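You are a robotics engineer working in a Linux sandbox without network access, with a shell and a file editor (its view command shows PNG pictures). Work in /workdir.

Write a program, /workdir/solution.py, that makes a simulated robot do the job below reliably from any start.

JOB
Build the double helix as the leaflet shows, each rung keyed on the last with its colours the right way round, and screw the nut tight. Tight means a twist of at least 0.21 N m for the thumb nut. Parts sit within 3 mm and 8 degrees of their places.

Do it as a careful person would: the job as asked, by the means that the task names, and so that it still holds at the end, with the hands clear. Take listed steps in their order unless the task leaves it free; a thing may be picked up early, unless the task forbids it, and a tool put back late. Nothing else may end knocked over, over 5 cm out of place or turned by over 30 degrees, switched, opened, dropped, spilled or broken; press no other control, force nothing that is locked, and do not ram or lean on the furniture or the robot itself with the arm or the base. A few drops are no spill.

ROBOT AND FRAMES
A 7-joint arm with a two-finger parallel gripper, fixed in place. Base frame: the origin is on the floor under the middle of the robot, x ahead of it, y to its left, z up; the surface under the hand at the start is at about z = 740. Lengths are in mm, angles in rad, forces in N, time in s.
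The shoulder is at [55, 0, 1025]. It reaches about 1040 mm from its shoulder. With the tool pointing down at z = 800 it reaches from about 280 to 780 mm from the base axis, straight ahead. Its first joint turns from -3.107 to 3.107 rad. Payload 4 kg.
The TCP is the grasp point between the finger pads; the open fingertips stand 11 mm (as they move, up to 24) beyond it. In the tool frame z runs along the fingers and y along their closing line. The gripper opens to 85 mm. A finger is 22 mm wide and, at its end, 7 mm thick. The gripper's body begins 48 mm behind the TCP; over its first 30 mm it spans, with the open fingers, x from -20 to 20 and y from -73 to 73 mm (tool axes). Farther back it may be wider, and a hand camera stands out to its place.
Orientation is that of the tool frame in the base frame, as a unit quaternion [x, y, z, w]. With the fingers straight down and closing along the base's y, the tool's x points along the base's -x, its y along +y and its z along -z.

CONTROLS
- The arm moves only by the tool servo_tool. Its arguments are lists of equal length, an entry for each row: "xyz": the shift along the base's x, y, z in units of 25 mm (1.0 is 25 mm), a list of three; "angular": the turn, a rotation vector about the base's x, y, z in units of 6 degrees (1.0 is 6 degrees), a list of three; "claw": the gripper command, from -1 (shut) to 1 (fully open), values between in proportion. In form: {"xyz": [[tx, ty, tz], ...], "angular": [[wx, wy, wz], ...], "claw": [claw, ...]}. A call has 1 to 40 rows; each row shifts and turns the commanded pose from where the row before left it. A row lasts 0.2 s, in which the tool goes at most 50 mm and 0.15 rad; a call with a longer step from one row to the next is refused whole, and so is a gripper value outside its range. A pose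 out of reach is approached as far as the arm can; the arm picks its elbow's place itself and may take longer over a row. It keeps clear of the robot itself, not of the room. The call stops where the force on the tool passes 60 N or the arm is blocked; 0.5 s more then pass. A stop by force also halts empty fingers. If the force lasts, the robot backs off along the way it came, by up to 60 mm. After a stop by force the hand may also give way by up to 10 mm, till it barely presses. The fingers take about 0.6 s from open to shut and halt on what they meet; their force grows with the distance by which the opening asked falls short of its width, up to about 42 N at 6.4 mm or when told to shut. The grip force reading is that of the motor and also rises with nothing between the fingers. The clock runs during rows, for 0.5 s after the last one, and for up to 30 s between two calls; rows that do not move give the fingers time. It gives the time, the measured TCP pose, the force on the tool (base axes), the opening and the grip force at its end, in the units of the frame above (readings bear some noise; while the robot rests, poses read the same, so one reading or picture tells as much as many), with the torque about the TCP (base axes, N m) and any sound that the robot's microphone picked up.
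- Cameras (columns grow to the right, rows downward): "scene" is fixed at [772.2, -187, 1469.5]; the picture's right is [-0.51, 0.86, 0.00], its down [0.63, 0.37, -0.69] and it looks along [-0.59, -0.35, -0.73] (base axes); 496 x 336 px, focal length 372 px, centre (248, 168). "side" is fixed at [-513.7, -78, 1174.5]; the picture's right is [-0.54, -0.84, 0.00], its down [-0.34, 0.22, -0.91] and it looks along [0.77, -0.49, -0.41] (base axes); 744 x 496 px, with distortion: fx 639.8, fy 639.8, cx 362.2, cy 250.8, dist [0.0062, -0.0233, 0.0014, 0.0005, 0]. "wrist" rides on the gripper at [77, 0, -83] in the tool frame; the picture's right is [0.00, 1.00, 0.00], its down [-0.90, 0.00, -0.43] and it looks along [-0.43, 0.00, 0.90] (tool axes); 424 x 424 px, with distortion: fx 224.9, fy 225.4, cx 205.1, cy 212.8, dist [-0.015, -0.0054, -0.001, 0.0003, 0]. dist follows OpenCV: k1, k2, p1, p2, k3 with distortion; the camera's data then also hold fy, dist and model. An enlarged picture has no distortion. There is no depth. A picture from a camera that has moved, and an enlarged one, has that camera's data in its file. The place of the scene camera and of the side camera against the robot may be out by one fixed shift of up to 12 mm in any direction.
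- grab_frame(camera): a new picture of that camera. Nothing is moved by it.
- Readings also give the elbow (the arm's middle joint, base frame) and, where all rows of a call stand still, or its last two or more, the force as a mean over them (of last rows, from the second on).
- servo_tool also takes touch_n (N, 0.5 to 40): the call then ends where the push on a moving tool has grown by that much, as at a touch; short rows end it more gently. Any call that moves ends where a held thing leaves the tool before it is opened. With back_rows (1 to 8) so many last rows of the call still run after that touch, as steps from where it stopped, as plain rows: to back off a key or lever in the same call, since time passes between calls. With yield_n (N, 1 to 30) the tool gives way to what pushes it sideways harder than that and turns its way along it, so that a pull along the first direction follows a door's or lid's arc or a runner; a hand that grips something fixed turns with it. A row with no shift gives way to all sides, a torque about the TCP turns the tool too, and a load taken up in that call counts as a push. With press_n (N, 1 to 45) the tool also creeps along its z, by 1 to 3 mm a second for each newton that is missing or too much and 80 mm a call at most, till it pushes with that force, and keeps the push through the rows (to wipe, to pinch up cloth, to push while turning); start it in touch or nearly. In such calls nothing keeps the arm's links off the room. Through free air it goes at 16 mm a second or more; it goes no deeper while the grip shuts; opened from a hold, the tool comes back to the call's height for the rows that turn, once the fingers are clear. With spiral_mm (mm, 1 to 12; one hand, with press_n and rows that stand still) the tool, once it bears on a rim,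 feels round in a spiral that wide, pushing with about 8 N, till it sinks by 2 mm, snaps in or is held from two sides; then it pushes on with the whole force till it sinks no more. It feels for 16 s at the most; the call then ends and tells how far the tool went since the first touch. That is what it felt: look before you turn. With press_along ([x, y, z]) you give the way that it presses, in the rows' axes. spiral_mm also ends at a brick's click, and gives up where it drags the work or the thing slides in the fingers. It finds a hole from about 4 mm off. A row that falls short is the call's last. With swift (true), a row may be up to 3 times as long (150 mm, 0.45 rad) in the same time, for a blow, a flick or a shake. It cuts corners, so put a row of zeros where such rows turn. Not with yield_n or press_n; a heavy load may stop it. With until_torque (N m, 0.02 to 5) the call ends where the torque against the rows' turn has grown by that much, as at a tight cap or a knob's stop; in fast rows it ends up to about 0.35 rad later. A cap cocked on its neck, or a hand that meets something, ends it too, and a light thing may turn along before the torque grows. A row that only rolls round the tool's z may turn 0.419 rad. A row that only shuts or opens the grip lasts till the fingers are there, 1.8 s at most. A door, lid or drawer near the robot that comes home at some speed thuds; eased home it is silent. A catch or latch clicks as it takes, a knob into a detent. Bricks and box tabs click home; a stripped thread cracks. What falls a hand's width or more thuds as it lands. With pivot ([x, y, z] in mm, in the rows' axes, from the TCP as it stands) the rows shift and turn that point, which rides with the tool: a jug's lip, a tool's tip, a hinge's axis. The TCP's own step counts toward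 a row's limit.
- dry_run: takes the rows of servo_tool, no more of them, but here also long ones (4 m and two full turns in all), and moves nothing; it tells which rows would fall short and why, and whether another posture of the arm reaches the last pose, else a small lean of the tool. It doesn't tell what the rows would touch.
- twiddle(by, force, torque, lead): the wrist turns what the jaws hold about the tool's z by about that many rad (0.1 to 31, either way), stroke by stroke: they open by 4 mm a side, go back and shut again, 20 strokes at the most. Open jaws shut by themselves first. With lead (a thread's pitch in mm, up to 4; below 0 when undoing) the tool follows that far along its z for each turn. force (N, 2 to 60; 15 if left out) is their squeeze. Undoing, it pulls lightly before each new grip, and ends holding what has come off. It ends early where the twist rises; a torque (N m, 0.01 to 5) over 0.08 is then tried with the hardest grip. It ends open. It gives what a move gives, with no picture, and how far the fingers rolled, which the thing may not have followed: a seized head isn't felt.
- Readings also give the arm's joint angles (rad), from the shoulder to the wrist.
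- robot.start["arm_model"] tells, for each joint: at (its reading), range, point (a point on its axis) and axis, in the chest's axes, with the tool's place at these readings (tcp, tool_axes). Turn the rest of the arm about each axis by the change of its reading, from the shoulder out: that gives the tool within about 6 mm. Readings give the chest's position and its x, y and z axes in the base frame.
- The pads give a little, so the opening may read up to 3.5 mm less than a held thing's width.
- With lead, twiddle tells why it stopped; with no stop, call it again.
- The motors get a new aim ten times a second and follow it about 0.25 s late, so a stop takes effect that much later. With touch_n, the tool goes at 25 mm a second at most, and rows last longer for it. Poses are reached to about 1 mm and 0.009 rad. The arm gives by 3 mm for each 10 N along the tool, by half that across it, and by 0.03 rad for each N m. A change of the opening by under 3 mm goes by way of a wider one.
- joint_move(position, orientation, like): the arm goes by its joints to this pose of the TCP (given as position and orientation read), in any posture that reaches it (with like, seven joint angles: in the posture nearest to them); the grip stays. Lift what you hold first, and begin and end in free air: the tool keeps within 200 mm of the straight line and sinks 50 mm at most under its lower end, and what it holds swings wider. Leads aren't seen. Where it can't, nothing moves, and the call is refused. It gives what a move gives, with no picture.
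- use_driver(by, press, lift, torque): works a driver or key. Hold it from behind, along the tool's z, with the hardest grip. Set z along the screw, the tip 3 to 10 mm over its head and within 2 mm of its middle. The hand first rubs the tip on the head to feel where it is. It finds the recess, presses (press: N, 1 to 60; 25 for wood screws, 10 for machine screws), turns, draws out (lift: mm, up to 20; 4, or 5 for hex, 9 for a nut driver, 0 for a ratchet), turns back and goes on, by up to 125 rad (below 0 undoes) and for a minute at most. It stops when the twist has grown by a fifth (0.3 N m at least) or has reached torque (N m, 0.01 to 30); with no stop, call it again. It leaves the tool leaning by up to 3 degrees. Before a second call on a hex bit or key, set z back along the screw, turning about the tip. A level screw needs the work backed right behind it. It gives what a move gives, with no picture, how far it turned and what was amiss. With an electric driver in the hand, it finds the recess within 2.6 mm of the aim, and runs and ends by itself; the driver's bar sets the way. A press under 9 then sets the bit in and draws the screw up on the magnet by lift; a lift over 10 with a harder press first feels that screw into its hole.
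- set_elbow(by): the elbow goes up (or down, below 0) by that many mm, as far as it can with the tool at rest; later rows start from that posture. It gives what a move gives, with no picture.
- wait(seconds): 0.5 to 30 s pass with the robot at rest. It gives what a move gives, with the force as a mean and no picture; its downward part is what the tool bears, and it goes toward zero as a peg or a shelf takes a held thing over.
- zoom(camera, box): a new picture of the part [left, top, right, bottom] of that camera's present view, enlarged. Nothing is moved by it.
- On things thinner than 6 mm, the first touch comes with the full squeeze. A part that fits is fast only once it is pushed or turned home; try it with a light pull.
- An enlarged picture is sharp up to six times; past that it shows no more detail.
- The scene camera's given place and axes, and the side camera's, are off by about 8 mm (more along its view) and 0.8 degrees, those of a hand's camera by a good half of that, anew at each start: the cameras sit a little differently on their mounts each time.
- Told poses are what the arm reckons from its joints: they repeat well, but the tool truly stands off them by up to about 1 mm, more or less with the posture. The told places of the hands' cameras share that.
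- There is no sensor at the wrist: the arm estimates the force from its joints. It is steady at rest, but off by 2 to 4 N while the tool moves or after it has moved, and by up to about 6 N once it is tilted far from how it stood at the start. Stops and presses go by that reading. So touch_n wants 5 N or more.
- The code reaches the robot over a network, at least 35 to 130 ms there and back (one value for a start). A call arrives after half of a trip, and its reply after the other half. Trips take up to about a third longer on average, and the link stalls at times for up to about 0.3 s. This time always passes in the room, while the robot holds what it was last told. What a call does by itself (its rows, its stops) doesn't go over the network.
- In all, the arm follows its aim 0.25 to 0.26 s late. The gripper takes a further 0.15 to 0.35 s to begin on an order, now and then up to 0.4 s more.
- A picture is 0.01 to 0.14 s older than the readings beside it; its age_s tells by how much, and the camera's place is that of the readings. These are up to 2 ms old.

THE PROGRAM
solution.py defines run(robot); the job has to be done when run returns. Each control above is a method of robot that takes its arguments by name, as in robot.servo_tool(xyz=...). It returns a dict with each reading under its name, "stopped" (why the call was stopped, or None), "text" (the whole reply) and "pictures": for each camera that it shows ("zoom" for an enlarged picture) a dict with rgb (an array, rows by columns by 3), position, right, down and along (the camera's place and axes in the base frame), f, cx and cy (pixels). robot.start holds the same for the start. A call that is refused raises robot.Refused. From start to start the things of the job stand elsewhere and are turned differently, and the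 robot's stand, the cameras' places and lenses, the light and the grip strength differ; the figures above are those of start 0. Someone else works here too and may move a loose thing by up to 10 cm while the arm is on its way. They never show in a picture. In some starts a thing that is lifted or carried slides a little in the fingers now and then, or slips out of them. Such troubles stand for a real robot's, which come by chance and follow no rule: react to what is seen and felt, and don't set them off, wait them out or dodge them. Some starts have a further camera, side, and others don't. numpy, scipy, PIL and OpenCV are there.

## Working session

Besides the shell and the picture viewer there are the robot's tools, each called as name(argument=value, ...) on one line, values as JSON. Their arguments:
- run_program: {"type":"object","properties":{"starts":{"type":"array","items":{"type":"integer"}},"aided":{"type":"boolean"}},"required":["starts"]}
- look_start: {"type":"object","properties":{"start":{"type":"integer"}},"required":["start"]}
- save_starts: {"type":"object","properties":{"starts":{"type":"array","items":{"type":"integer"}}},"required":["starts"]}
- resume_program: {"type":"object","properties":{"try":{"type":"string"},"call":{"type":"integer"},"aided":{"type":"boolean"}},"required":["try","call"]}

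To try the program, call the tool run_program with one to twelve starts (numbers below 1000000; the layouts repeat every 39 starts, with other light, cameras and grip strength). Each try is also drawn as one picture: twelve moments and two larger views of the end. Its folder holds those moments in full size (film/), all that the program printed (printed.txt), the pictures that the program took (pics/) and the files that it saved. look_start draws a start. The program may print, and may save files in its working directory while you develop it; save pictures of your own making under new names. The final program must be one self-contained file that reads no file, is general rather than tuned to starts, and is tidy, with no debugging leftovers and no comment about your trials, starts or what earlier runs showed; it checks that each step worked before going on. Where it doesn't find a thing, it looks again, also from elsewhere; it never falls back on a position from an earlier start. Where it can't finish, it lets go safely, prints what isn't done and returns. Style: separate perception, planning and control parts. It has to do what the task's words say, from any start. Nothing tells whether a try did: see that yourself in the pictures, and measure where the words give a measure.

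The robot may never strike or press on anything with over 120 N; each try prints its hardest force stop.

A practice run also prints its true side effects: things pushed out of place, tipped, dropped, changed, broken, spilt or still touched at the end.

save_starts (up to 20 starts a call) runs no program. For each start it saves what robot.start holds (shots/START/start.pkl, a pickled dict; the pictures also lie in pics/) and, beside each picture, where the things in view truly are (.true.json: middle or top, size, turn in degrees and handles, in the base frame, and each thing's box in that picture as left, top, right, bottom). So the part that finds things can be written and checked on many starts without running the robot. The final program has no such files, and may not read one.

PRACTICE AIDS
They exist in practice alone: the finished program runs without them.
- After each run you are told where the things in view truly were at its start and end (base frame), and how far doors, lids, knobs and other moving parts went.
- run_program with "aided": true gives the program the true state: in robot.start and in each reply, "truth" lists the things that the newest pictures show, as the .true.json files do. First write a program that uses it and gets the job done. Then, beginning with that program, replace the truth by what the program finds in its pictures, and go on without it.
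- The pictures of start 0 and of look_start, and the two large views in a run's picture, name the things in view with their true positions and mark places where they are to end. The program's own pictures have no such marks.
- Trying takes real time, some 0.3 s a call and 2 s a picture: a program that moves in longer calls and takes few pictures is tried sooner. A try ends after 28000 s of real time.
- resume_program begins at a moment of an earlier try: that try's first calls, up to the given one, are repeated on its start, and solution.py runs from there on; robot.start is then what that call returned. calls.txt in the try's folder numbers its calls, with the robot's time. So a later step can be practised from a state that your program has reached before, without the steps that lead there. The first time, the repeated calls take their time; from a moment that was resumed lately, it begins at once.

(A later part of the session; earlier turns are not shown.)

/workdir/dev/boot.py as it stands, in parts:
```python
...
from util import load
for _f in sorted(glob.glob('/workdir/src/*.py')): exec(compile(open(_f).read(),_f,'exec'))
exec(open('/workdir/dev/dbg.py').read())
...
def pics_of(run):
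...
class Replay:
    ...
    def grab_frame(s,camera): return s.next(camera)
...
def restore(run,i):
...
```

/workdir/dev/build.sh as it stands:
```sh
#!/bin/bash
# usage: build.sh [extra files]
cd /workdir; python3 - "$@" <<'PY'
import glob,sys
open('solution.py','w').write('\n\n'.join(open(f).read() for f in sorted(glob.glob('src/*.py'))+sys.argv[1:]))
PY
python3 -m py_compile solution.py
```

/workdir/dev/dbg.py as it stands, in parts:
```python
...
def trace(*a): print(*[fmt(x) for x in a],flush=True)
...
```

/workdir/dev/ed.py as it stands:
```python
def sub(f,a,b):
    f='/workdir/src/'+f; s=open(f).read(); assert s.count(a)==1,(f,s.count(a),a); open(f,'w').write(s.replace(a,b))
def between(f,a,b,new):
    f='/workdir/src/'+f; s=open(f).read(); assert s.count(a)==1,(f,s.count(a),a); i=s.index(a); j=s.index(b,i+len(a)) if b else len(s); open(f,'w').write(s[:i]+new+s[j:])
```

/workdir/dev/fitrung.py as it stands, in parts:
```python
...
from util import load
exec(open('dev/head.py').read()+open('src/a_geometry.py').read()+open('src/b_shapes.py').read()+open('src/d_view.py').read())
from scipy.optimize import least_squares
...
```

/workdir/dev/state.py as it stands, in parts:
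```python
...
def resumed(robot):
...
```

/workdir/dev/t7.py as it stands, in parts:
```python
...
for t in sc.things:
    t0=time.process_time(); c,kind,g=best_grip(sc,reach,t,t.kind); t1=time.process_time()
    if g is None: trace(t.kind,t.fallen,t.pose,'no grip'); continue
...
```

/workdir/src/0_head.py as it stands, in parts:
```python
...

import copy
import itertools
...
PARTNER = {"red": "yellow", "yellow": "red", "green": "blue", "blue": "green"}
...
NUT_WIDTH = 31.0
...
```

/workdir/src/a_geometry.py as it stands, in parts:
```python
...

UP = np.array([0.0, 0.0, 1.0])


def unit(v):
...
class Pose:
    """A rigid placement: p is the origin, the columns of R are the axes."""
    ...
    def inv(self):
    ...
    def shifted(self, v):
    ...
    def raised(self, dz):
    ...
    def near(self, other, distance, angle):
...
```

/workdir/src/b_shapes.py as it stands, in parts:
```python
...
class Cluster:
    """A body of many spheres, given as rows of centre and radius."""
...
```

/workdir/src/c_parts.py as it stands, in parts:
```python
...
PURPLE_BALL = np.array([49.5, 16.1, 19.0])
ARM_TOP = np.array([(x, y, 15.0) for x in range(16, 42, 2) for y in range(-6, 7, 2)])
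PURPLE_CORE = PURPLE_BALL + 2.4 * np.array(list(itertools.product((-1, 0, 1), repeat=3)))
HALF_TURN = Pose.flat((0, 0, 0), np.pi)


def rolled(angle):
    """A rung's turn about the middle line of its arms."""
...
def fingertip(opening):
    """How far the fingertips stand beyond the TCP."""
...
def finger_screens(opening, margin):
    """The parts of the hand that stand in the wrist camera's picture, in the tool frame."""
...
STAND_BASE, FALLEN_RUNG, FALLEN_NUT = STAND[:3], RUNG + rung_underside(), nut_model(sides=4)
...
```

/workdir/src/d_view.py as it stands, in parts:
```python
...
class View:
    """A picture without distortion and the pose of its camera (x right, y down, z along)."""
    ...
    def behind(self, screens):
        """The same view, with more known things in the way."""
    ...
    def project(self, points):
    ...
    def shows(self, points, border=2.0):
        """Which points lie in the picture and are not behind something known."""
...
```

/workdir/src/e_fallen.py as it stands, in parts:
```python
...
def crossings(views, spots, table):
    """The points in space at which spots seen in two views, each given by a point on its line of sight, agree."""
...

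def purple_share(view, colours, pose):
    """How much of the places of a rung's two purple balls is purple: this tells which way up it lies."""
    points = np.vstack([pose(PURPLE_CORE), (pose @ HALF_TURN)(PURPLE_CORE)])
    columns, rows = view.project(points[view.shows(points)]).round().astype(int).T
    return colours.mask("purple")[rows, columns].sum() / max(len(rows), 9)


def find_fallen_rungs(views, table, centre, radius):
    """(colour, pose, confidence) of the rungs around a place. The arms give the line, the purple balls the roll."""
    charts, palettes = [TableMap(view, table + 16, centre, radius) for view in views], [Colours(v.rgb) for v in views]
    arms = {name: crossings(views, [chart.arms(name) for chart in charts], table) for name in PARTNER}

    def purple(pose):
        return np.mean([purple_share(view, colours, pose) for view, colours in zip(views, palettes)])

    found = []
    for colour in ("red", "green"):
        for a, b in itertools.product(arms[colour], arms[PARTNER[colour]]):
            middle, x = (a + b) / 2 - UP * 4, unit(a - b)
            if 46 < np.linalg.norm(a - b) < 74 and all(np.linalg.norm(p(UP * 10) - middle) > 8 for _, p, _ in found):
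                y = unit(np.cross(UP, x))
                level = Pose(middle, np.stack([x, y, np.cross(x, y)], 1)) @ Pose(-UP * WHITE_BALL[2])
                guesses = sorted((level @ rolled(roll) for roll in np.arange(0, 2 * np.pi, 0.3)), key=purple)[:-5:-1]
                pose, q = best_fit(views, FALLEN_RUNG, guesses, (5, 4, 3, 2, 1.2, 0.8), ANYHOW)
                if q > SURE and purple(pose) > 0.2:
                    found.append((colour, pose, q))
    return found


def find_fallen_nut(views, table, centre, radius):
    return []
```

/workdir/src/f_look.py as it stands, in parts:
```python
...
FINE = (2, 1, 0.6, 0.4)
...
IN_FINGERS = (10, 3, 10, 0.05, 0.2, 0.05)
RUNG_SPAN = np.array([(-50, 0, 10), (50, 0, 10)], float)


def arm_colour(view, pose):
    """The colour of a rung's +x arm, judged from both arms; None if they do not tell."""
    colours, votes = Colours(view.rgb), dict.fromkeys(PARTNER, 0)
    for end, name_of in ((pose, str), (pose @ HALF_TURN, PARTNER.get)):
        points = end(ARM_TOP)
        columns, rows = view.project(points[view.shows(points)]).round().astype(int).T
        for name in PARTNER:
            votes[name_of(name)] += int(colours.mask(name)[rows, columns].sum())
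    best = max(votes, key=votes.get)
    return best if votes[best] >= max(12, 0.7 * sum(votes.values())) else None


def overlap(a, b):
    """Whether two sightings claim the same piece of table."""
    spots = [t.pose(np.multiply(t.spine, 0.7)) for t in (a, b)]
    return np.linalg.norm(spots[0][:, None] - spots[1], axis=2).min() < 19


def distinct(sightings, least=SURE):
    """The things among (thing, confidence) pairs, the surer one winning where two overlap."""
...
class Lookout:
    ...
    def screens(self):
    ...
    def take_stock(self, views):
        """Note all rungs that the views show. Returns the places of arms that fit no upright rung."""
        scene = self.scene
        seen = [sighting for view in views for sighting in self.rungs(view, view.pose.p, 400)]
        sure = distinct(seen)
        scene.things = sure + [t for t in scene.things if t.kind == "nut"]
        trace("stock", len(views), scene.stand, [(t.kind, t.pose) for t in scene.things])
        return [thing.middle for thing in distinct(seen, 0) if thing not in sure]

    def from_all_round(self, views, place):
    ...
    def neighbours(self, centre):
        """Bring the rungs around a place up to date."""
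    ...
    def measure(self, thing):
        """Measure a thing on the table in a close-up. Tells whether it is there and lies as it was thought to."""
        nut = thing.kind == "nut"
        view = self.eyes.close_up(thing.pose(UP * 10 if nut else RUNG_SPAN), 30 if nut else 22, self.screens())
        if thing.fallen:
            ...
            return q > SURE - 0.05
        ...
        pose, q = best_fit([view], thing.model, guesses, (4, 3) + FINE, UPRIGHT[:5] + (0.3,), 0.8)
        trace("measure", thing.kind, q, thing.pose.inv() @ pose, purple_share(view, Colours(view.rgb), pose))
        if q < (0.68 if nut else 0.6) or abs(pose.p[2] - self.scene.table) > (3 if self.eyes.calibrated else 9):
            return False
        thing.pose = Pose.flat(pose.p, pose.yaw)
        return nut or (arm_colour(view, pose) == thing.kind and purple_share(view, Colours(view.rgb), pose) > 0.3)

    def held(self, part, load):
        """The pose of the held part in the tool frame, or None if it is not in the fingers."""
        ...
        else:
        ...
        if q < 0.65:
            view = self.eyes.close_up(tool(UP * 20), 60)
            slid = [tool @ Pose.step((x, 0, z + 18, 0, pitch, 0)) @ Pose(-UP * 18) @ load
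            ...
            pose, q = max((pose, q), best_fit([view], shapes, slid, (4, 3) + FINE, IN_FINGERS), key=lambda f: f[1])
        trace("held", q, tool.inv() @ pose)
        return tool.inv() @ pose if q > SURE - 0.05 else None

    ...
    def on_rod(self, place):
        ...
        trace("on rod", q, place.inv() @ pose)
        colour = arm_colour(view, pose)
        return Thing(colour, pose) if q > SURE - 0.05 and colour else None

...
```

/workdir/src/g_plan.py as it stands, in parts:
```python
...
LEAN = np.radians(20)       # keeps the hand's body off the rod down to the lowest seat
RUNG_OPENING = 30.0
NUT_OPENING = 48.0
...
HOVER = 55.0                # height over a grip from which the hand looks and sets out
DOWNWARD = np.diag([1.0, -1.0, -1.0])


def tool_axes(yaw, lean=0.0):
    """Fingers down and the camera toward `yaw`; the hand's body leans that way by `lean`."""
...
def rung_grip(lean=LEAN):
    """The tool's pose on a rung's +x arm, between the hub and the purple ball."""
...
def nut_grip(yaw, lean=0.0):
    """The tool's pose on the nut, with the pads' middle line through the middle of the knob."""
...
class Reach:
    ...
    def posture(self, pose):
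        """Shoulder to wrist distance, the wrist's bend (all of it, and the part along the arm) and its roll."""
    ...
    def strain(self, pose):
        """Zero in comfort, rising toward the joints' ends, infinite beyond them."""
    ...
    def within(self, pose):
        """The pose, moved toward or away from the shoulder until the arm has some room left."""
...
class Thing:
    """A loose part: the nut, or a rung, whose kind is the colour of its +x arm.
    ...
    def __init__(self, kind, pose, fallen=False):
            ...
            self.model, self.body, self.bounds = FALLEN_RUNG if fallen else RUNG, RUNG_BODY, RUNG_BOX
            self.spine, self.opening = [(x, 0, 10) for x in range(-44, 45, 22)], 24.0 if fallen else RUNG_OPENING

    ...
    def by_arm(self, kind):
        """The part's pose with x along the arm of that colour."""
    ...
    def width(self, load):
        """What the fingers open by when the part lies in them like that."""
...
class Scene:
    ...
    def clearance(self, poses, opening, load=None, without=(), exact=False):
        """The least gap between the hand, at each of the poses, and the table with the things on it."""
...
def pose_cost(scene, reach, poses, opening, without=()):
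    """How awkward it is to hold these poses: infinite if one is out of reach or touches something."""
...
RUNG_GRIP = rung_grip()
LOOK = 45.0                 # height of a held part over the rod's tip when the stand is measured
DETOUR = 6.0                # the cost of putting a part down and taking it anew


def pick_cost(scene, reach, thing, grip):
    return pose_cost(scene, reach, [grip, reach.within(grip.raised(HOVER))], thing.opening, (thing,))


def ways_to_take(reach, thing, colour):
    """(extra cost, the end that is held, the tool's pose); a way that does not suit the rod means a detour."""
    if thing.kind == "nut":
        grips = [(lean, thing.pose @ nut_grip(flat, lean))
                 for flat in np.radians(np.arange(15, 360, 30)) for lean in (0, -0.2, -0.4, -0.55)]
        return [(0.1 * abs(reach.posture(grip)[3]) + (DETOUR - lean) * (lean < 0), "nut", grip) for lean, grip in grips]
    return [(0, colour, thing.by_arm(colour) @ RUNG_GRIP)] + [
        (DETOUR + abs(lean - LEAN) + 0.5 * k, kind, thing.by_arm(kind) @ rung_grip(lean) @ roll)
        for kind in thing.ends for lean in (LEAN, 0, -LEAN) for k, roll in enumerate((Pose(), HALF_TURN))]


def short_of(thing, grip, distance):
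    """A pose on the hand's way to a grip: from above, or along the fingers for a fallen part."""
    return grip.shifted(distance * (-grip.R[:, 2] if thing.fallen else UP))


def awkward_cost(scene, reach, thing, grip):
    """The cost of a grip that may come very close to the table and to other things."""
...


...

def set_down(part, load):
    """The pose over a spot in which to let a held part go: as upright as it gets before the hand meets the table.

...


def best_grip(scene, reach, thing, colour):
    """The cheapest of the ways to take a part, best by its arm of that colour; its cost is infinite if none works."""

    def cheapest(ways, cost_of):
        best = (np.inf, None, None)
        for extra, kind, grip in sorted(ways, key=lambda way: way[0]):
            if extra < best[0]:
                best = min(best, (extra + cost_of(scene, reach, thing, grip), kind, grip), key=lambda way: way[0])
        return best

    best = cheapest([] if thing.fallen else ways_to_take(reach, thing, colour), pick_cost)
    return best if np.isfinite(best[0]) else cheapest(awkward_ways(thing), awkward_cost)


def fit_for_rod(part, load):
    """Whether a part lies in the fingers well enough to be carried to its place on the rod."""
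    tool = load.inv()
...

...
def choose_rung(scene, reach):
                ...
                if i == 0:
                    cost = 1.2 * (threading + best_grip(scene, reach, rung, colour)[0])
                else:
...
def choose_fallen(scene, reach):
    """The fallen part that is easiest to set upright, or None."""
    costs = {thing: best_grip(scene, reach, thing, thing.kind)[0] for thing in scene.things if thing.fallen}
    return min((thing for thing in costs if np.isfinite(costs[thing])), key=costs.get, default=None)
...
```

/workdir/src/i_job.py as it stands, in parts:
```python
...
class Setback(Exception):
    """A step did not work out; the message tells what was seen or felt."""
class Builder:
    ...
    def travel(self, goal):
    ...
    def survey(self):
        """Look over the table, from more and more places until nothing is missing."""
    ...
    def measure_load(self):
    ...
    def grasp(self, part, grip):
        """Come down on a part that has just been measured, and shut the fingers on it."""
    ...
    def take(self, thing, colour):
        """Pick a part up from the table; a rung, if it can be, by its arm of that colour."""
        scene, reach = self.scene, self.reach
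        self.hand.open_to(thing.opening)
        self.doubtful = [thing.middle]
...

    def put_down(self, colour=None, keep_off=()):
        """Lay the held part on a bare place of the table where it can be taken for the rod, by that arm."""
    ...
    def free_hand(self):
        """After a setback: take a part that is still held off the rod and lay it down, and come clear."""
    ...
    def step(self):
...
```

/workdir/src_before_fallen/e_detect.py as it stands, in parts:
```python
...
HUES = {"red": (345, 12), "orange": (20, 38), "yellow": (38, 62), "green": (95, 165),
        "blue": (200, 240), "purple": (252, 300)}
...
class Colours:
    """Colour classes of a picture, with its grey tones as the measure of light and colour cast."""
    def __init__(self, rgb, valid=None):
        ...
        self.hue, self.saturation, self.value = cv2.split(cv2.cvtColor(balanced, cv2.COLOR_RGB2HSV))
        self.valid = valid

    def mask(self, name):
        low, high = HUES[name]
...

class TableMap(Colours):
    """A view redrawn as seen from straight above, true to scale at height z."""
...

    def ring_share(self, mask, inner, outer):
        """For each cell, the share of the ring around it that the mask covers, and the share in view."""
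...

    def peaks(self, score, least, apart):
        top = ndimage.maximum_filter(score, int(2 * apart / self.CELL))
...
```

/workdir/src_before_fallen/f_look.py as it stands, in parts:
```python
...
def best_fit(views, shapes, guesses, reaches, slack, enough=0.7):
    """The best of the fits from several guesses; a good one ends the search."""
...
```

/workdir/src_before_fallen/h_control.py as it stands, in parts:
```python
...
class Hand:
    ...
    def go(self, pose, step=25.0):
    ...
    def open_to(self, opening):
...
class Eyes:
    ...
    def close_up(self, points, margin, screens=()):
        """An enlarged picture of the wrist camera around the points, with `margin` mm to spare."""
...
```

View /workdir/dev/a.png

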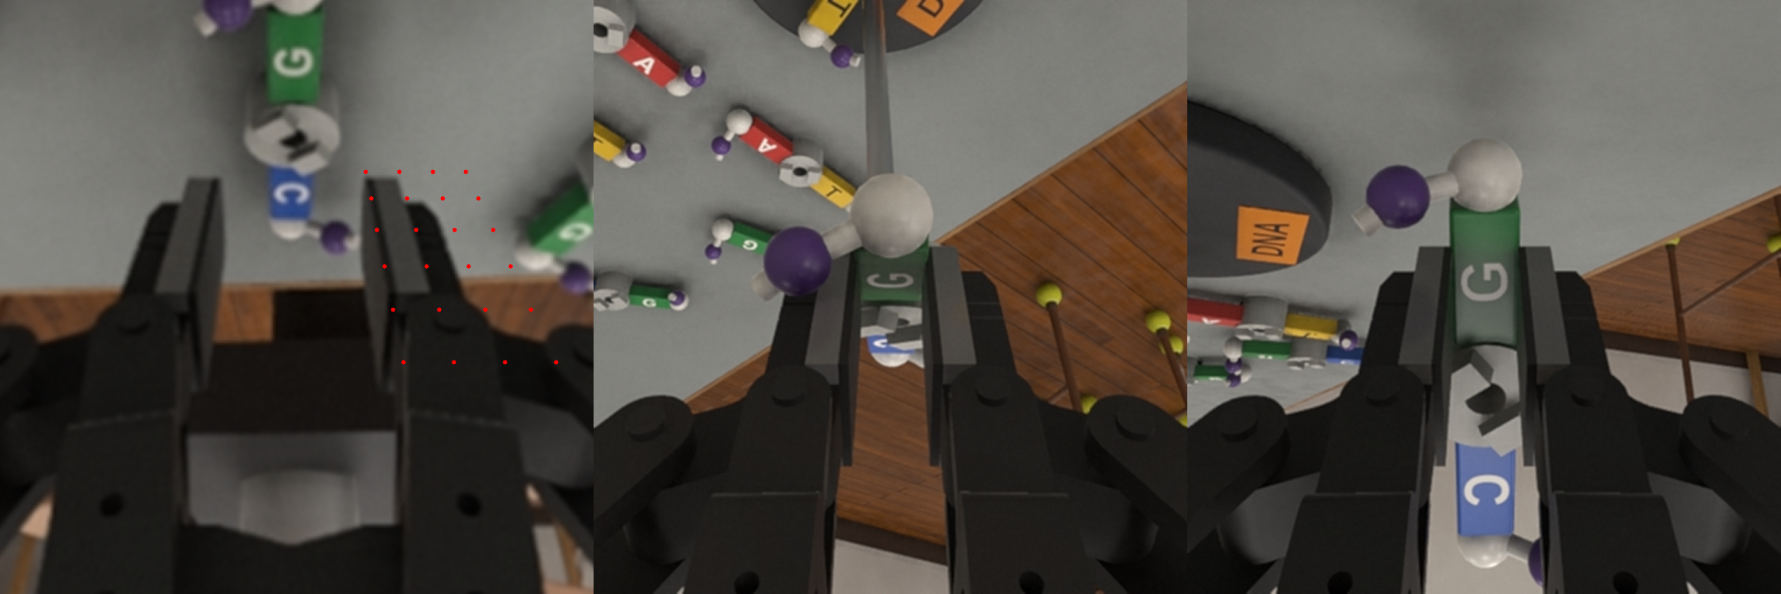

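```bash
cd /workdir/dev && python3 - <<'E'
from ed import *
P='g_plan.py'; L='f_look.py'; J='i_job.py'; D='e_detect.py'; F='e_fallen.py'
between(D,'''        self.valid = valid

    def mask(self, name):''','class TableMap','''        self.valid, self.masks = valid, {}

    def mask(self, name):
        if name not in self.masks:
            low, high = HUES[name]
            self.masks[name] = (self.valid & ((self.hue - low) % 360 <= (high - low) % 360)
                                & (self.saturation > 0.26) & (self.value > 0.3))
        return self.masks[name]


class Palette(Colours):
    """The colours of a view, looked up at points in space."""

    def __init__(self, view):
        super().__init__(view.rgb)
        self.view = view

    def at(self, name, points):
        """For those of the points that the view shows, whether they have that colour."""
        columns, rows = self.view.project(points[self.view.shows(points)]).round().astype(int).T
        return self.mask(name)[rows, columns]

    def purple_share(self, pose):
        """How much of the places of a rung's purple balls is purple: this tells which way up it lies."""
        purple = self.at("purple", pose(PURPLE_CORES))
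        return purple.sum() / max(len(purple), 9)

    def agreement(self, pose, colour):
        """How well the colours bear out a rung at that pose, with that colour on its +x arm."""
        patches = (("purple", PURPLE_CORES), (colour, ARM_TOP), (PARTNER[colour], HALF_TURN(ARM_TOP)))
        return sum((self.at(name, pose(patch)) - 0.5).sum() / len(patch) for name, patch in patches)

    def arm_colour(self, pose):
        """The colour of a rung's +x arm, judged from both arms; None if they do not tell."""
        votes = {name: self.at(name, pose(ARM_TOP)).sum() + self.at(other, pose(HALF_TURN(ARM_TOP))).sum()
                 for name, other in PARTNER.items()}
        best = max(votes, key=votes.get)
        return best if votes[best] >= max(12, 0.7 * sum(votes.values())) else None


''')
sub('c_parts.py','''PURPLE_CORE = PURPLE_BALL + 2.4 * np.array(list(itertools.product((-1, 0, 1), repeat=3)))
HALF_TURN = Pose.flat((0, 0, 0), np.pi)
''','''HALF_TURN = Pose.flat((0, 0, 0), np.pi)
PURPLE_CORES = np.array([end(PURPLE_BALL) + offset for end in (Pose(), HALF_TURN)
                         for offset in itertools.product((-2.4, 0, 2.4), repeat=3)])
''')
between(F,'def purple_share','def find_fallen_rungs','')
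sub(F,'[Colours(v.rgb) for v in views]','list(map(Palette, views))')
sub(F,'purple_share(view, colours, pose) for view, colours in zip(views, palettes)','palette.purple_share(pose) for palette in palettes')
between(L,'def arm_colour','def overlap','')
sub(L,'purple_share(view, Colours(view.rgb), pose))\n        if q <','Palette(view).purple_share(pose))\n        if q <')
sub(L,'''        thing.pose = Pose.flat(pose.p, pose.yaw)
        return nut or (arm_colour(view, pose) == thing.kind and purple_share(view, Colours(view.rgb), pose) > 0.3)''',
'''        thing.pose, palette = Pose.flat(pose.p, pose.yaw), Palette(view)
        return nut or (palette.arm_colour(pose) == thing.kind and palette.purple_share(pose) > 0.3)''')
sub(L,'colour = arm_colour(view, pose)','colour = Palette(view).arm_colour(pose)')
between(L,'''            view = self.eyes.close_up(tool(UP * 20), 60)''','        trace("held"','''            view = self.eyes.close_up(tool(UP * 20), 65)
            slid = [tool @ Pose.step((x, 0, z + 18, 0, pitch, 0)) @ Pose(-UP * 18) @ load for pitch, x, z in SLIDES]
            if part.kind != "nut":
                palette = Palette(view)
                slid.sort(key=lambda guess: -palette.agreement(guess, part.kind))
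            pose, q = max((pose, q), best_fit([view], shapes, slid[:40], (4, 3) + FINE, IN_FINGERS), key=lambda f: f[1])
''')
sub(L,'''RUNG_SPAN =''','''SLIDES = sorted(itertools.product(np.arange(-6, 7) * 0.12, np.arange(-4, 5) * 4, np.arange(-3, 4) * 4),
                key=lambda slide: np.linalg.norm(np.multiply(slide, (12, 1, 1))))
RUNG_SPAN =''')
# ---- ways
between(P,'def ways_to_take(','def short_of','''def ways_to_take(reach, thing, colour):
    """Ways to take a part that lies upright; one that does not suit the rod costs a detour."""
    if thing.kind == "nut":
        grips = [(lean, thing.pose @ nut_grip(flat, lean))
                 for flat in np.radians(np.arange(15, 360, 30)) for lean in (0, -0.2, -0.4, -0.55)]
        return [Way(0.1 * abs(reach.posture(grip)[3]) + (DETOUR - lean) * (lean < 0), "nut", grip, NUT_OPENING)
                for lean, grip in grips]
    return [Way(0, colour, thing.by_arm(colour) @ RUNG_GRIP, RUNG_OPENING)] + [
        Way(DETOUR + abs(lean - LEAN) + 0.5 * k, kind, thing.by_arm(kind) @ rung_grip(lean) @ roll, RUNG_OPENING)
        for kind in thing.ends for lean in (LEAN, 0, -LEAN) for k, roll in enumerate((Pose(), HALF_TURN))]


''')
between(P,'def awkward_cost(','def set_down','''def awkward_cost(scene, reach, thing, grip, opening):
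    """The cost of a grip that may come very close to the table and to other things."""
    poses = [short_of(thing, grip, d) for d in (0, 12, 30)] + [reach.within(short_of(thing, grip, HOVER))]
    gap = scene.clearance(poses, opening, without=(thing,), exact=True).min()
    return max(reach.strain(pose) for pose in poses) + max(1 - gap / 6, 0) if gap > 0 else np.inf


def awkward_ways(thing):
    """Ways to take a fallen or hemmed-in part from any side; the cheapest lets it be set down the most upright."""
    if thing.kind == "nut":
        holds = [Pose(UP * 12, tool_axes(flat, lean)) @ Pose(UP * (5 - fingertip(NUT_WIDTH)))
                 for flat in np.radians(np.arange(15, 180, 30)) for lean in np.radians(np.arange(0, 360, 15))]
    else:
        holds = [rung_grip(lean) for lean in (LEAN, 0, -LEAN)]
        holds += [rolled(np.pi) @ rung_grip(lean) for lean in (0, LEAN, 0.7, 0.85, 1.0)]
        holds += [rolled(side * np.pi / 2) @ rung_grip(lean).shifted((2, 0, 3))
                  for side, lean in ((-1, 0), (1, 0), (1, LEAN), (1, 0.7))]
    ways = []
    for kind, hold, roll, shallow in itertools.product(thing.ends, holds, (Pose(), HALF_TURN), (0, 2.5, 5)):
        hold = hold @ roll @ Pose(-UP * shallow)
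        grip, load = thing.by_arm(kind) @ hold, hold.inv()
        if grip.R[2, 2] < -0.45 and abs(grip.R[2, 1]) < 0.75:
            cost = 1.5 * DETOUR + 4 * set_down(thing, load).slant + 0.5 * grip.tilt + 0.04 * shallow ** 2
            ways += [Way(cost + 0.5 * k, kind, grip, thing.width(load) + room) for k, room in enumerate((14, 6))]
    return ways


''')
between(P,'''    def cheapest(ways, cost_of):''','def fit_for_rod','''    def cheapest(ways, cost_of):
        best = Way(np.inf, None, None, None)
        for way in sorted(ways, key=lambda way: way.cost):
            if way.cost < best.cost:
                cost = way.cost + cost_of(scene, reach, thing, way.grip, way.opening)
                best = way._replace(cost=cost) if cost < best.cost else best
        return best

    best = cheapest([] if thing.fallen else ways_to_take(reach, thing, colour), pick_cost)
    return best if best.grip is not None else cheapest(awkward_ways(thing), awkward_cost)


''')
sub(P,'''def pick_cost(scene, reach, thing, grip):
    return pose_cost(scene, reach, [grip, reach.within(grip.raised(HOVER))], thing.opening, (thing,))''',
'''def pick_cost(scene, reach, thing, grip, opening=None):
    return pose_cost(scene, reach, [grip, reach.within(grip.raised(HOVER))], opening or thing.opening, (thing,))''')
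sub(P,'''taking it anew
''' if False else '''and taking it anew
''','''and taking it anew

Way = collections.namedtuple("Way", "cost kind grip opening")   # kind: the end that is held; grip: the tool's pose
''')
sub('0_head.py','import copy','import collections\nimport copy')
sub(P,'24.0 if fallen else RUNG_OPENING','RUNG_OPENING')
sub(P,'best_grip(scene, reach, rung, colour)[0]','best_grip(scene, reach, rung, colour).cost')
sub(P,'best_grip(scene, reach, thing, thing.kind)[0]','best_grip(scene, reach, thing, thing.kind).cost')
between(J,'''        scene, reach = self.scene, self.reach
        self.hand.open_to(thing.opening)''','    def put_down(','''        scene, reach, hand = self.scene, self.reach, self.hand
        self.doubtful, way = [thing.middle], best_grip(scene, reach, thing, colour)
        for _ in range(3):
            if way.grip is None:
                raise Setback(f"there is no way for the hand to take the {thing.name}")
            hand.open_to(way.opening)
            self.travel(reach.within(short_of(thing, way.grip, HOVER)))
            self.look.neighbours(thing.pose.p)
            if not self.look.measure(thing):
                raise Setback(f"the {thing.name} is not as it was seen")
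            way = best_grip(scene, reach, thing, colour)
            if way.grip is not None and reach.within(short_of(thing, way.grip, HOVER)).near(hand.pose, 25, 0.3):
                break
        else:
            raise Setback(f"no way of taking the {thing.name} holds at a closer look")
        if abs(hand.opening - way.opening) > 3:
            hand.open_to(way.opening)
        self.grasp(Thing(way.kind, thing.by_arm(way.kind), thing.fallen), way.grip)
        scene.things, self.doubtful = [t for t in scene.things if t is not thing], []
        hand.go(short_of(thing, way.grip, HOVER if thing.fallen else 30), 10)
        self.measure_load()

''')
E
sed -i 's/c,kind,g=best_grip/c,kind,g,op=best_grip/; s/cost.,c,kind,g,/cost'"'"',c,kind,op,g,/' t7.py; python3 t7.py | grep -v "^all round" | tail -10 | cut -c1-330
cat > t9.py <<'E'
from boot import *
look,name,args=restore('022_start7',23); t0=time.process_time(); part,load=args
look.held(part,load); print(time.process_time()-t0)
E
python3 t9.py
```

```text
red False [ 323. -482.  750.] 0 cost 0.00 red 30.00 <291.0 -489.8 769.0|0.0 20.0 -165.5> rest 0.00 [0. 0. 0.] tool <200.5 -429.0 768.4|0.0 20.0 -90.0> 0.00 0.05
red False <336.0 -411.1 739.5|0.0 0.0 119.2> no grip
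green True [ 423. -186.  755.] 25 cost 11.90 green 28.00 <434.6 -148.9 770.3|-25.5 27.1 50.4> rest 0.00 [-0.  0.  0.] tool <537.9 -46.1 773.1|0.0 20.0 -60.0> 0.17 0.05
green True [ 496. -148.  754.] 86 cost 11.20 green 23.00 <476.2 -122.8 779.9|3.7 11.9 131.1> rest 30.00 [ 1.5  -4.77  6.96] tool <553.2 25.6 771.7|60.0 -0.0 17.5> 0.02 0.14
red False [ 646. -158.  750.] 0 cost 6.58 red 30.00 <665.8 -177.2 766.0|0.0 0.0 -43.8> rest 0.00 [0. 0. 0.] tool <628.5 -36.0 766.1|0.0 0.0 0.0> 0.00 0.06
red True [ 593. -169.  754.] 86 cost 11.54 yellow 23.00 <604.7 -199.9 771.1|-3.8 8.0 -71.4> rest 30.61 [2.04 4.67 9.99] tool <203.3 -388.6 775.3|-61.9 -12.0 -120.0> 0.04 0.35
green True [ 344. -381.  754.] 87 cost 12.53 green 23.00 <324.9 -355.0 782.0|3.5 11.9 128.9> rest 30.00 [ 1.5  -4.77  6.96] tool <553.9 23.5 772.9|60.0 -0.0 17.5> 0.10 0.16
green True [ 411. -302.  767.] 168 cost 17.74 green 28.00 <413.7 -338.9 784.8|-10.3 26.4 -94.4> rest 97.00 [-9.93 -0.   58.41] tool <540.5 -34.0 834.1|0.0 -63.0 90.0> 0.21 0.05
green False <422.1 -47.1 739.6|0.0 0.0 -43.2> no grip
red False <397.7 -60.1 739.6|0.0 0.0 -32.0> no grip
held 0.95 <-26.0 -0.2 34.7|1.0 -2.6 -0.1>
0.7000146110000001
```

```bash
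cd /workdir/dev && python3 - <<'E'
from ed import *
P='g_plan.py'; L='f_look.py'; J='i_job.py'; D='e_detect.py'; F='e_fallen.py'
between(D,'    def ring_share(self, mask, inner, outer):','    def peaks(','''    def ring_mean(self, values, inner, outer):
        """For each cell, the mean of the values in the ring around it, and the share of the ring in view."""
        ticks = np.arange(-int(outer / self.CELL), int(outer / self.CELL) + 1) * self.CELL
        r = np.hypot(*np.meshgrid(ticks, ticks))
        ring = ((r >= inner) & (r <= outer)).astype(np.float32)
        total, seen = (cv2.filter2D(m.astype(np.float32), -1, ring / ring.sum(), borderType=cv2.BORDER_CONSTANT)
                       for m in (values * self.valid, self.valid))
        return total / np.maximum(seen, 0.05), seen

''')
s=open('/workdir/src/'+D).read().replace('ring_share','ring_mean'); open('/workdir/src/'+D,'w').write(s)
between(F,'def find_fallen_nut(',None,'''def dark_spots(chart):
    """Places that may be the nut, however it lies: a small dark thing with lighter surroundings."""
    shade = np.minimum(chart.value, 1) + chart.saturation * (chart.saturation > 0.45)
    (inside, seen), (around, seen_around) = chart.ring_mean(shade, 0, 16), chart.ring_mean(shade, 24, 30)
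    plain = chart.ring_mean(np.abs(shade - 1) < 0.25, 28, 38)[0]
    return chart.peaks((around - inside) * (seen > 0.9) * (seen_around > 0.6) * (plain > 0.55), 0.17, 30)


def bores(chart):
    """Places that may be the nut's bore: a black hole in something dark."""
    (hole, seen), rim, knob = (chart.ring_mean(chart.value, *ring) for ring in ((0, 3), (6, 11), (12, 15)))
    return chart.peaks((1 - hole / (rim[0] + 0.01)) * (seen > 0.9) * (knob[0] < 0.75), 0.35, 12)


def find_fallen_nut(views, table, centre, radius):
    """(kind, pose, confidence) of the nut if it lies around a place: upright, upside down or on its side."""
    charts, best = [TableMap(view, table + 16, centre, radius) for view in views], (None, 0.0)
    flat = [Pose.flat((0, 0, 0), yaw) @ Pose(R=axes) for axes in (np.eye(3), DOWNWARD) for yaw in (0, 0.17, 0.35)]
    on_side = [Pose.flat((0, 0, 0), yaw) @ Pose.step((0, 0, 0, 0, np.pi / 2, 0)) @ Pose.flat((0, 0, 0), np.pi / 12)
               for yaw in np.radians(np.arange(0, 360, 24))]
    for finder, depth, lies in ((bores, 9.5, flat), (dark_spots, 3, flat + on_side)):
        for p in crossings(views, [finder(chart)[:4] for chart in charts], table):
            guesses = [lie.shifted(p - UP * depth) @ Pose(-UP * 10) for lie in lies]
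            best = max(best, best_fit(views, FALLEN_NUT, guesses, (5, 4, 3, 2, 1.2, 0.8), (8, 8, 8, 0.15, 0.15, 0.15), 0.9),
                       key=lambda f: f[1])
    return [("nut", *best)] if best[1] > 0.6 else []
''')
sub(P,'DOWNWARD = np.diag([1.0, -1.0, -1.0])\n','')
sub('a_geometry.py','UP = np.array([0.0, 0.0, 1.0])\n','UP = np.array([0.0, 0.0, 1.0])\nDOWNWARD = np.diag([1.0, -1.0, -1.0])\n')
sub(L,'''Returns the places of arms that fit no upright rung."""''','''Returns the places at which a fallen part may lie."""''')
sub(L,'''        return [thing.middle for thing in distinct(seen, 0) if thing not in sure]
''','''        places = [thing.middle for thing in distinct(seen, 0) if thing not in sure]
        if len(scene.things) == len(sure):
            for view in views:
                places += dark_spots(TableMap(view.behind(self.screens()), scene.table + 12, view.pose.p, 400))[:3]
        return places
''')
E
cat > t10.py <<'E'
from boot import *
look,name,args=restore('020_start5',8); sc=look.scene
out=pickle.load(open('/workdir/runs/024_start5/odd.pkl','rb')); fs=pics_of('024')
def dec(x):
    if x[0]=='P': return Pose(x[1],x[2])
    if x[0]=='V': return View(load(fs[x[1]+2]),dec(x[2]),[(finger_screens(x[4],1),dec(x[3]))])
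sc.things=[]
for k in range(0,21,3):
    p=np.array(out[k][0]['centre']); t0=time.process_time(); f=find_fallen_nut([dec(o[2]).behind(look.screens()) for o in out[k:k+3]],sc.table,p,130); trace(p,f,time.process_time()-t0)
for o in out[-4:]:
    v=dec(o[2]); print(np.round(dark_spots(TableMap(v.behind(look.screens()),752,v.pose.p,400))).tolist())
E
python3 t10.py
cat > x6.py <<'E'
_set_down=set_down; FLIP=[False]
def set_down(part,load):
    if not FLIP[0]: return _set_down(part,load)
    F=Pose(UP*19,DOWNWARD); p=copy.copy(part); p.body=Cluster(np.c_[F.inv()(part.body.centres),part.body.radii])
    r=_set_down(p,load@F)@F.inv()
    class Q(Pose):
        slant=property(lambda s:max(np.pi-Pose.slant.fget(s),0.11))
    return Q(r.p,r.R)
def run(robot):
    b=resumed(robot); hand=b.hand; sc=b.scene
    for k in range(6):
        try:
            b.survey()
            T=robot.grab_frame(camera='wrist')['truth']; T=T['things'] if isinstance(T,dict) else T
            NPIC[0]+=1
            print('TRUTH',[t for t in T if 'thumb' in t['name']])
            nut=[t for t in sc.things if t.kind=='nut'][0]
            print('NUT',nut.middle,np.degrees(nut.pose.slant))
            FLIP[0]=nut.pose.slant<2.5 and (k==0 or FLIP[0])
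            if not FLIP[0] and not nut.fallen: break
            nut.fallen=True
            b.take(nut,'nut'); b.put_down()
        except Setback as e:
            print('Setback',e); b.free_hand()
E
cd .. && dev/build.sh dev/dbg.py dev/state.py dev/x6.py
```

```text
[ 411. -302.  765.] [[nut <490.2 -263.5 755.4|0.2 -1.8 10.9> 0.81]] 6.44
[ 423. -185.  757.] [] 6.81
[ 343. -383.  755.] [] 10.69
[ 592. -170.  755.] [] 2.59
[ 494. -149.  755.] [[nut <492.6 -233.9 733.4|33.9 64.6 -100.5> 0.86]] 8.25
[ 323. -482.  753.] [] 7.72
[ 490. -264.  765.] [[nut <489.5 -263.7 755.7|0.2 -0.1 8.8> 0.90]] 0.81
[[204.0, 165.0, 752.0], [180.0, -107.0, 752.0], [610.0, -157.0, 752.0], [884.0, 141.0, 752.0], [366.0, -381.0, 752.0], [848.0, 55.0, 752.0], [888.0, 15.0, 752.0], [472.0, 237.0, 752.0], [928.0, 139.0, 752.0], [930.0, 219.0, 752.0], [480.0, 289.0, 752.0], [348.0, 51.0, 752.0], [540.0, 319.0, 752.0], [356.0, -63.0, 752.0], [370.0, 131.0, 752.0], [560.0, -147.0, 752.0], [384.0, -25.0, 752.0], [442.0, -61.0, 752.0], [300.0, 135.0, 752.0], [522.0, -147.0, 752.0], [580.0, -207.0, 752.0], [248.0, -59.0, 752.0], [448.0, -193.0, 752.0]]
[[617.0, -159.0, 752.0], [565.0, -145.0, 752.0], [377.0, -451.0, 752.0], [601.0, -113.0, 752.0], [401.0, -89.0, 752.0], [441.0, -59.0, 752.0], [489.0, -171.0, 752.0], [371.0, -381.0, 752.0], [197.0, -601.0, 752.0], [391.0, -191.0, 752.0], [441.0, -191.0, 752.0], [387.0, -333.0, 752.0]]
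[[333.0, -455.0, 752.0], [387.0, -27.0, 752.0], [613.0, -155.0, 752.0], [361.0, -65.0, 752.0], [563.0, -141.0, 752.0], [377.0, -451.0, 752.0], [407.0, -93.0, 752.0], [211.0, -101.0, 752.0], [439.0, -59.0, 752.0], [371.0, -381.0, 752.0], [601.0, -113.0, 752.0], [89.0, -255.0, 752.0], [157.0, -519.0, 752.0], [141.0, -623.0, 752.0], [431.0, -355.0, 752.0], [129.0, -573.0, 752.0], [241.0, -621.0, 752.0]]
[[311.0, -711.0, 752.0], [333.0, -455.0, 752.0], [265.0, -759.0, 752.0], [579.0, -175.0, 752.0], [233.0, -791.0, 752.0], [-9.0, -159.0, 752.0], [565.0, -137.0, 752.0], [73.0, -225.0, 752.0], [373.0, -429.0, 752.0], [437.0, -353.0, 752.0], [29.0, -267.0, 752.0], [-3.0, -725.0, 752.0], [387.0, -333.0, 752.0], [489.0, -169.0, 752.0], [51.0, -789.0, 752.0], [51.0, -555.0, 752.0], [-17.0, -433.0, 752.0], [215.0, -85.0, 752.0], [-121.0, -433.0, 752.0], [129.0, -577.0, 752.0], [301.0, -357.0, 752.0], [301.0, -395.0, 752.0], [111.0, -649.0, 752.0], [351.0, -499.0, 752.0], [-25.0, -213.0, 752.0], [45.0, -399.0, 752.0], [-81.0, -717.0, 752.0], [11.0, -597.0, 752.0], [-55.0, -495.0, 752.0], [363.0, -277.0, 752.0], [91.0, -691.0, 752.0], [303.0, -509.0, 752.0]]
```

```bash
cd /workdir/dev && python3 - <<'E'
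from ed import *
F='e_fallen.py'
between(F,'def dark_spots(chart):','def bores','''def dark_spots(chart):
    """Places that may be the nut, however it lies: a small thing, dark in part, on bare table."""
    dark = (chart.value < 0.62) & (chart.saturation < 0.4)
    bare = (chart.value > 0.66) & (chart.value < 1.3) & (chart.saturation < 0.2)
    (knob, seen), (around, seen_around) = chart.ring_mean(dark, 0, 17), chart.ring_mean(bare, 28, 38)
    return chart.peaks(knob * around * (around > 0.6) * (seen > 0.9) * (seen_around > 0.6), 0.2, 30)


''')
between(F,'''            best = max(best, best_fit(views, FALLEN_NUT''','''    return [("nut"''','''            pose, q = best_fit(views, FALLEN_NUT, guesses, (5, 4, 3, 2, 1.2, 0.8), (8, 8, 8, 0.15, 0.15, 0.15), 0.9)
            if q > best[1] and np.linalg.norm(pose(UP * 10) - p) < 16 and pose(UP * 10)[2] > table + 6:
                best = (pose, q)
''')
E
python3 t10.py; cd .. && dev/build.sh dev/dbg.py dev/state.py dev/x6.py
```

```text
[ 411. -302.  765.] [[nut <490.2 -263.5 755.4|0.2 -1.8 10.9> 0.81]] 3.22
[ 423. -185.  757.] [] 0.40
[ 343. -383.  755.] [] 2.57
[ 592. -170.  755.] [] 2.44
[ 494. -149.  755.] [] 0.95
[ 323. -482.  753.] [] 1.30
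[ 490. -264.  765.] [[nut <489.5 -263.7 755.7|0.2 -0.1 8.8> 0.90]] 3.17
[[350.0, 49.0, 752.0], [606.0, -145.0, 752.0], [388.0, -37.0, 752.0], [332.0, -357.0, 752.0], [368.0, -389.0, 752.0], [432.0, -191.0, 752.0]]
[[619.0, -149.0, 752.0], [441.0, -189.0, 752.0], [461.0, -133.0, 752.0]]
[[465.0, -139.0, 752.0], [439.0, -193.0, 752.0], [617.0, -149.0, 752.0], [499.0, -173.0, 752.0], [389.0, -29.0, 752.0], [411.0, -85.0, 752.0], [447.0, -87.0, 752.0]]
[[315.0, -709.0, 752.0], [389.0, -335.0, 752.0], [467.0, -133.0, 752.0], [437.0, -355.0, 752.0], [361.0, -425.0, 752.0], [589.0, -199.0, 752.0], [575.0, -133.0, 752.0]]
```

resume_program(try="020_start5", call=37, aided=true)

```text
start 5: the program crashed; ended at 270 s after 115 calls; force stops 0; side effects: hx nut is still touched; picture: runs/025_start5/film.png
truly, at the start (base frame, mm): helix stand middle [441.0, -276.0, 847.0], turned -118.0 degrees; red and yellow rung middle [330.0, -101.0, 752.0], turned -71.0 degrees; green and blue rung middle [120.0, -368.0, 753.0], turned 152.0 degrees; red and yellow rung middle [342.0, -376.0, 753.0], turned -46.0 degrees; green and blue rung middle [521.0, 59.0, 753.0], turned 125.0 degrees; green and blue rung middle [233.0, -224.0, 753.0], turned -41.0 degrees; red and yellow rung middle [565.0, -216.0, 753.0], turned 132.0 degrees; green and blue rung middle [183.0, -287.0, 753.0], turned 144.0 degrees; red and yellow rung middle [308.0, -478.0, 753.0], turned -35.0 degrees; red and yellow rung middle [646.0, -158.0, 753.0], turned -43.0 degrees; green and blue rung middle [420.0, -49.0, 753.0], turned -39.0 degrees; thumb nut middle [655.0, -5.0, 749.0], turned 130.0 degrees; helix leaflet middle [586.0, -519.0, 873.0], turned -145.0 degrees
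truly, at the end (base frame, mm): helix stand middle [441.0, -276.0, 847.0], turned -118.0 degrees; red and yellow rung middle [330.0, -101.0, 752.0], turned -71.0 degrees; green and blue rung middle [120.0, -368.0, 753.0], turned 152.0 degrees; red and yellow rung middle [342.0, -376.0, 753.0], turned -46.0 degrees; green and blue rung middle [521.0, 59.0, 753.0], turned 125.0 degrees; green and blue rung middle [233.0, -224.0, 753.0], turned -41.0 degrees; red and yellow rung middle [565.0, -216.0, 753.0], turned 132.0 degrees; green and blue rung middle [183.0, -287.0, 753.0], turned 144.0 degrees; red and yellow rung middle [308.0, -478.0, 753.0], turned -35.0 degrees; red and yellow rung middle [646.0, -158.0, 753.0], turned -43.0 degrees; green and blue rung middle [420.0, -49.0, 753.0], turned -39.0 degrees; thumb nut middle [544.0, -86.0, 801.0], turned 164.0 degrees; short thermometer middle [878.0, 91.0, 848.0], turned -135.0 degrees; drilled block middle [902.0, 68.0, 762.0], turned -135.0 degrees; short thermometer middle [925.0, 48.0, 848.0], turned -135.0 degrees; helix leaflet middle [586.0, -519.0, 873.0], turned -145.0 degrees
67.8 739.6|0.0 0.0 153.4>] [red <342.1 -376.2 739.6|0.0 0.0 -44.9>] [green <232.3 -223.7 739.6|0.0 0.0 -39.5>] [green <181.7 -285.9 739.6|0.0 0.0 144.6>] [green <419.7 -49.2 739.6|0.0 0.0 -37.5>]]
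travel True t244 <469.5 20.5 1035.0|-0.2 -20.2 2.9> e[-0.1 -0.5 -0.3] F[-0.5, -1.1, -1.3] o85.1 j[-0.2  0.  -0.2  1.9  0.   0.8 -0. ]   [427.91 0.83 0.74 -0.00]
travel True t249 <414.5 -207.7 1035.2|0.4 -20.2 -30.1> e[ 0.6 -0.5 -0.1] F[-0.4, 1.3, -0.2] o85.1 j[-0.5  0.   0.1  1.9 -0.   0.8  0. ]   [427.91 0.83 0.74 0.00]
travel True t253 <585.9 -128.2 1035.0|0.3 -19.9 -13.8> e[ 0.2 -0.  -0.3] F[-1.9, -0.2, -0.8] o85.1 j[-0.3  0.3 -0.1  1.6  0.   0.9 -0. ]   [529.07 0.91 0.79 -0.00]
#18 from_all_round all round red 0.89 <565.0 -215.9 739.5|0.2 0.1 132.0> 0.19
all round nut 0.89 <545.7 -104.9 754.0|79.5 51.6 -13.7> 90.39
TRUTH [{'name': 'thumb nut', 'centre': [544.0, -114.0, 755.0], 'size': [32.0, 32.0, 19.0], 'yaw': 166.0, 'tilt': 90, 'foot_top_z': [734.0, 776.0]}]
NUT [ 543.21 -114.57  753.97] 90.38875004784764
travel True t263 <543.3 -78.2 818.7|-8.8 29.0 70.8> e[ 0.1 -0.  -0.1] F[-0.9, 0.2, -0.6] o45.3 j[ 0.1  0.8 -0.2  1.7  0.8  1.   0.6]   [495.39 0.92 0.62 0.63]
#19 neighbours #20 measure measure fallen nut 0.78 <545.7 -105.8 754.1|79.2 51.5 -13.9>
shut t268 <542.2 -106.6 772.2|-9.6 29.6 70.9> e[-0.5  0.4  0.7] F[-1.7, -0.6, 0.7] o30.8 j[ 0.   0.9 -0.1  1.7  0.9  0.9  0.5]  
#21 held held 0.99 <11.6 0.2 14.7|-5.8 -60.0 9.3>
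Setback there is no room to lay the nut down
Traceback (most recent call last):
  File "solution.py", line 2243, in run
    b.take(nut,'nut'); b.put_down()
                       ~~~~~~~~~~^^
  File "solution.py", line 1858, in put_down
    raise Setback(f"there is no room to lay the {part.name} down")
<run_path>.Setback: there is no room to lay the nut down

During handling of the above exception, another exception occurred:

Traceback (most recent call last):
  File "solution.py", line 2245, in run
    print('Setback',e); b.free_hand()
                        ~~~~~~~~~~~^^
  File "solution.py", line 1885, in free_hand
    self.put_down()
    ~~~~~~~~~~~~~^^
  File "solution.py", line 1858, in put_down
    raise Setback(f"there is no room to lay the {part.name} down")
<run_path>.Setback: there is no room to lay the nut down
```

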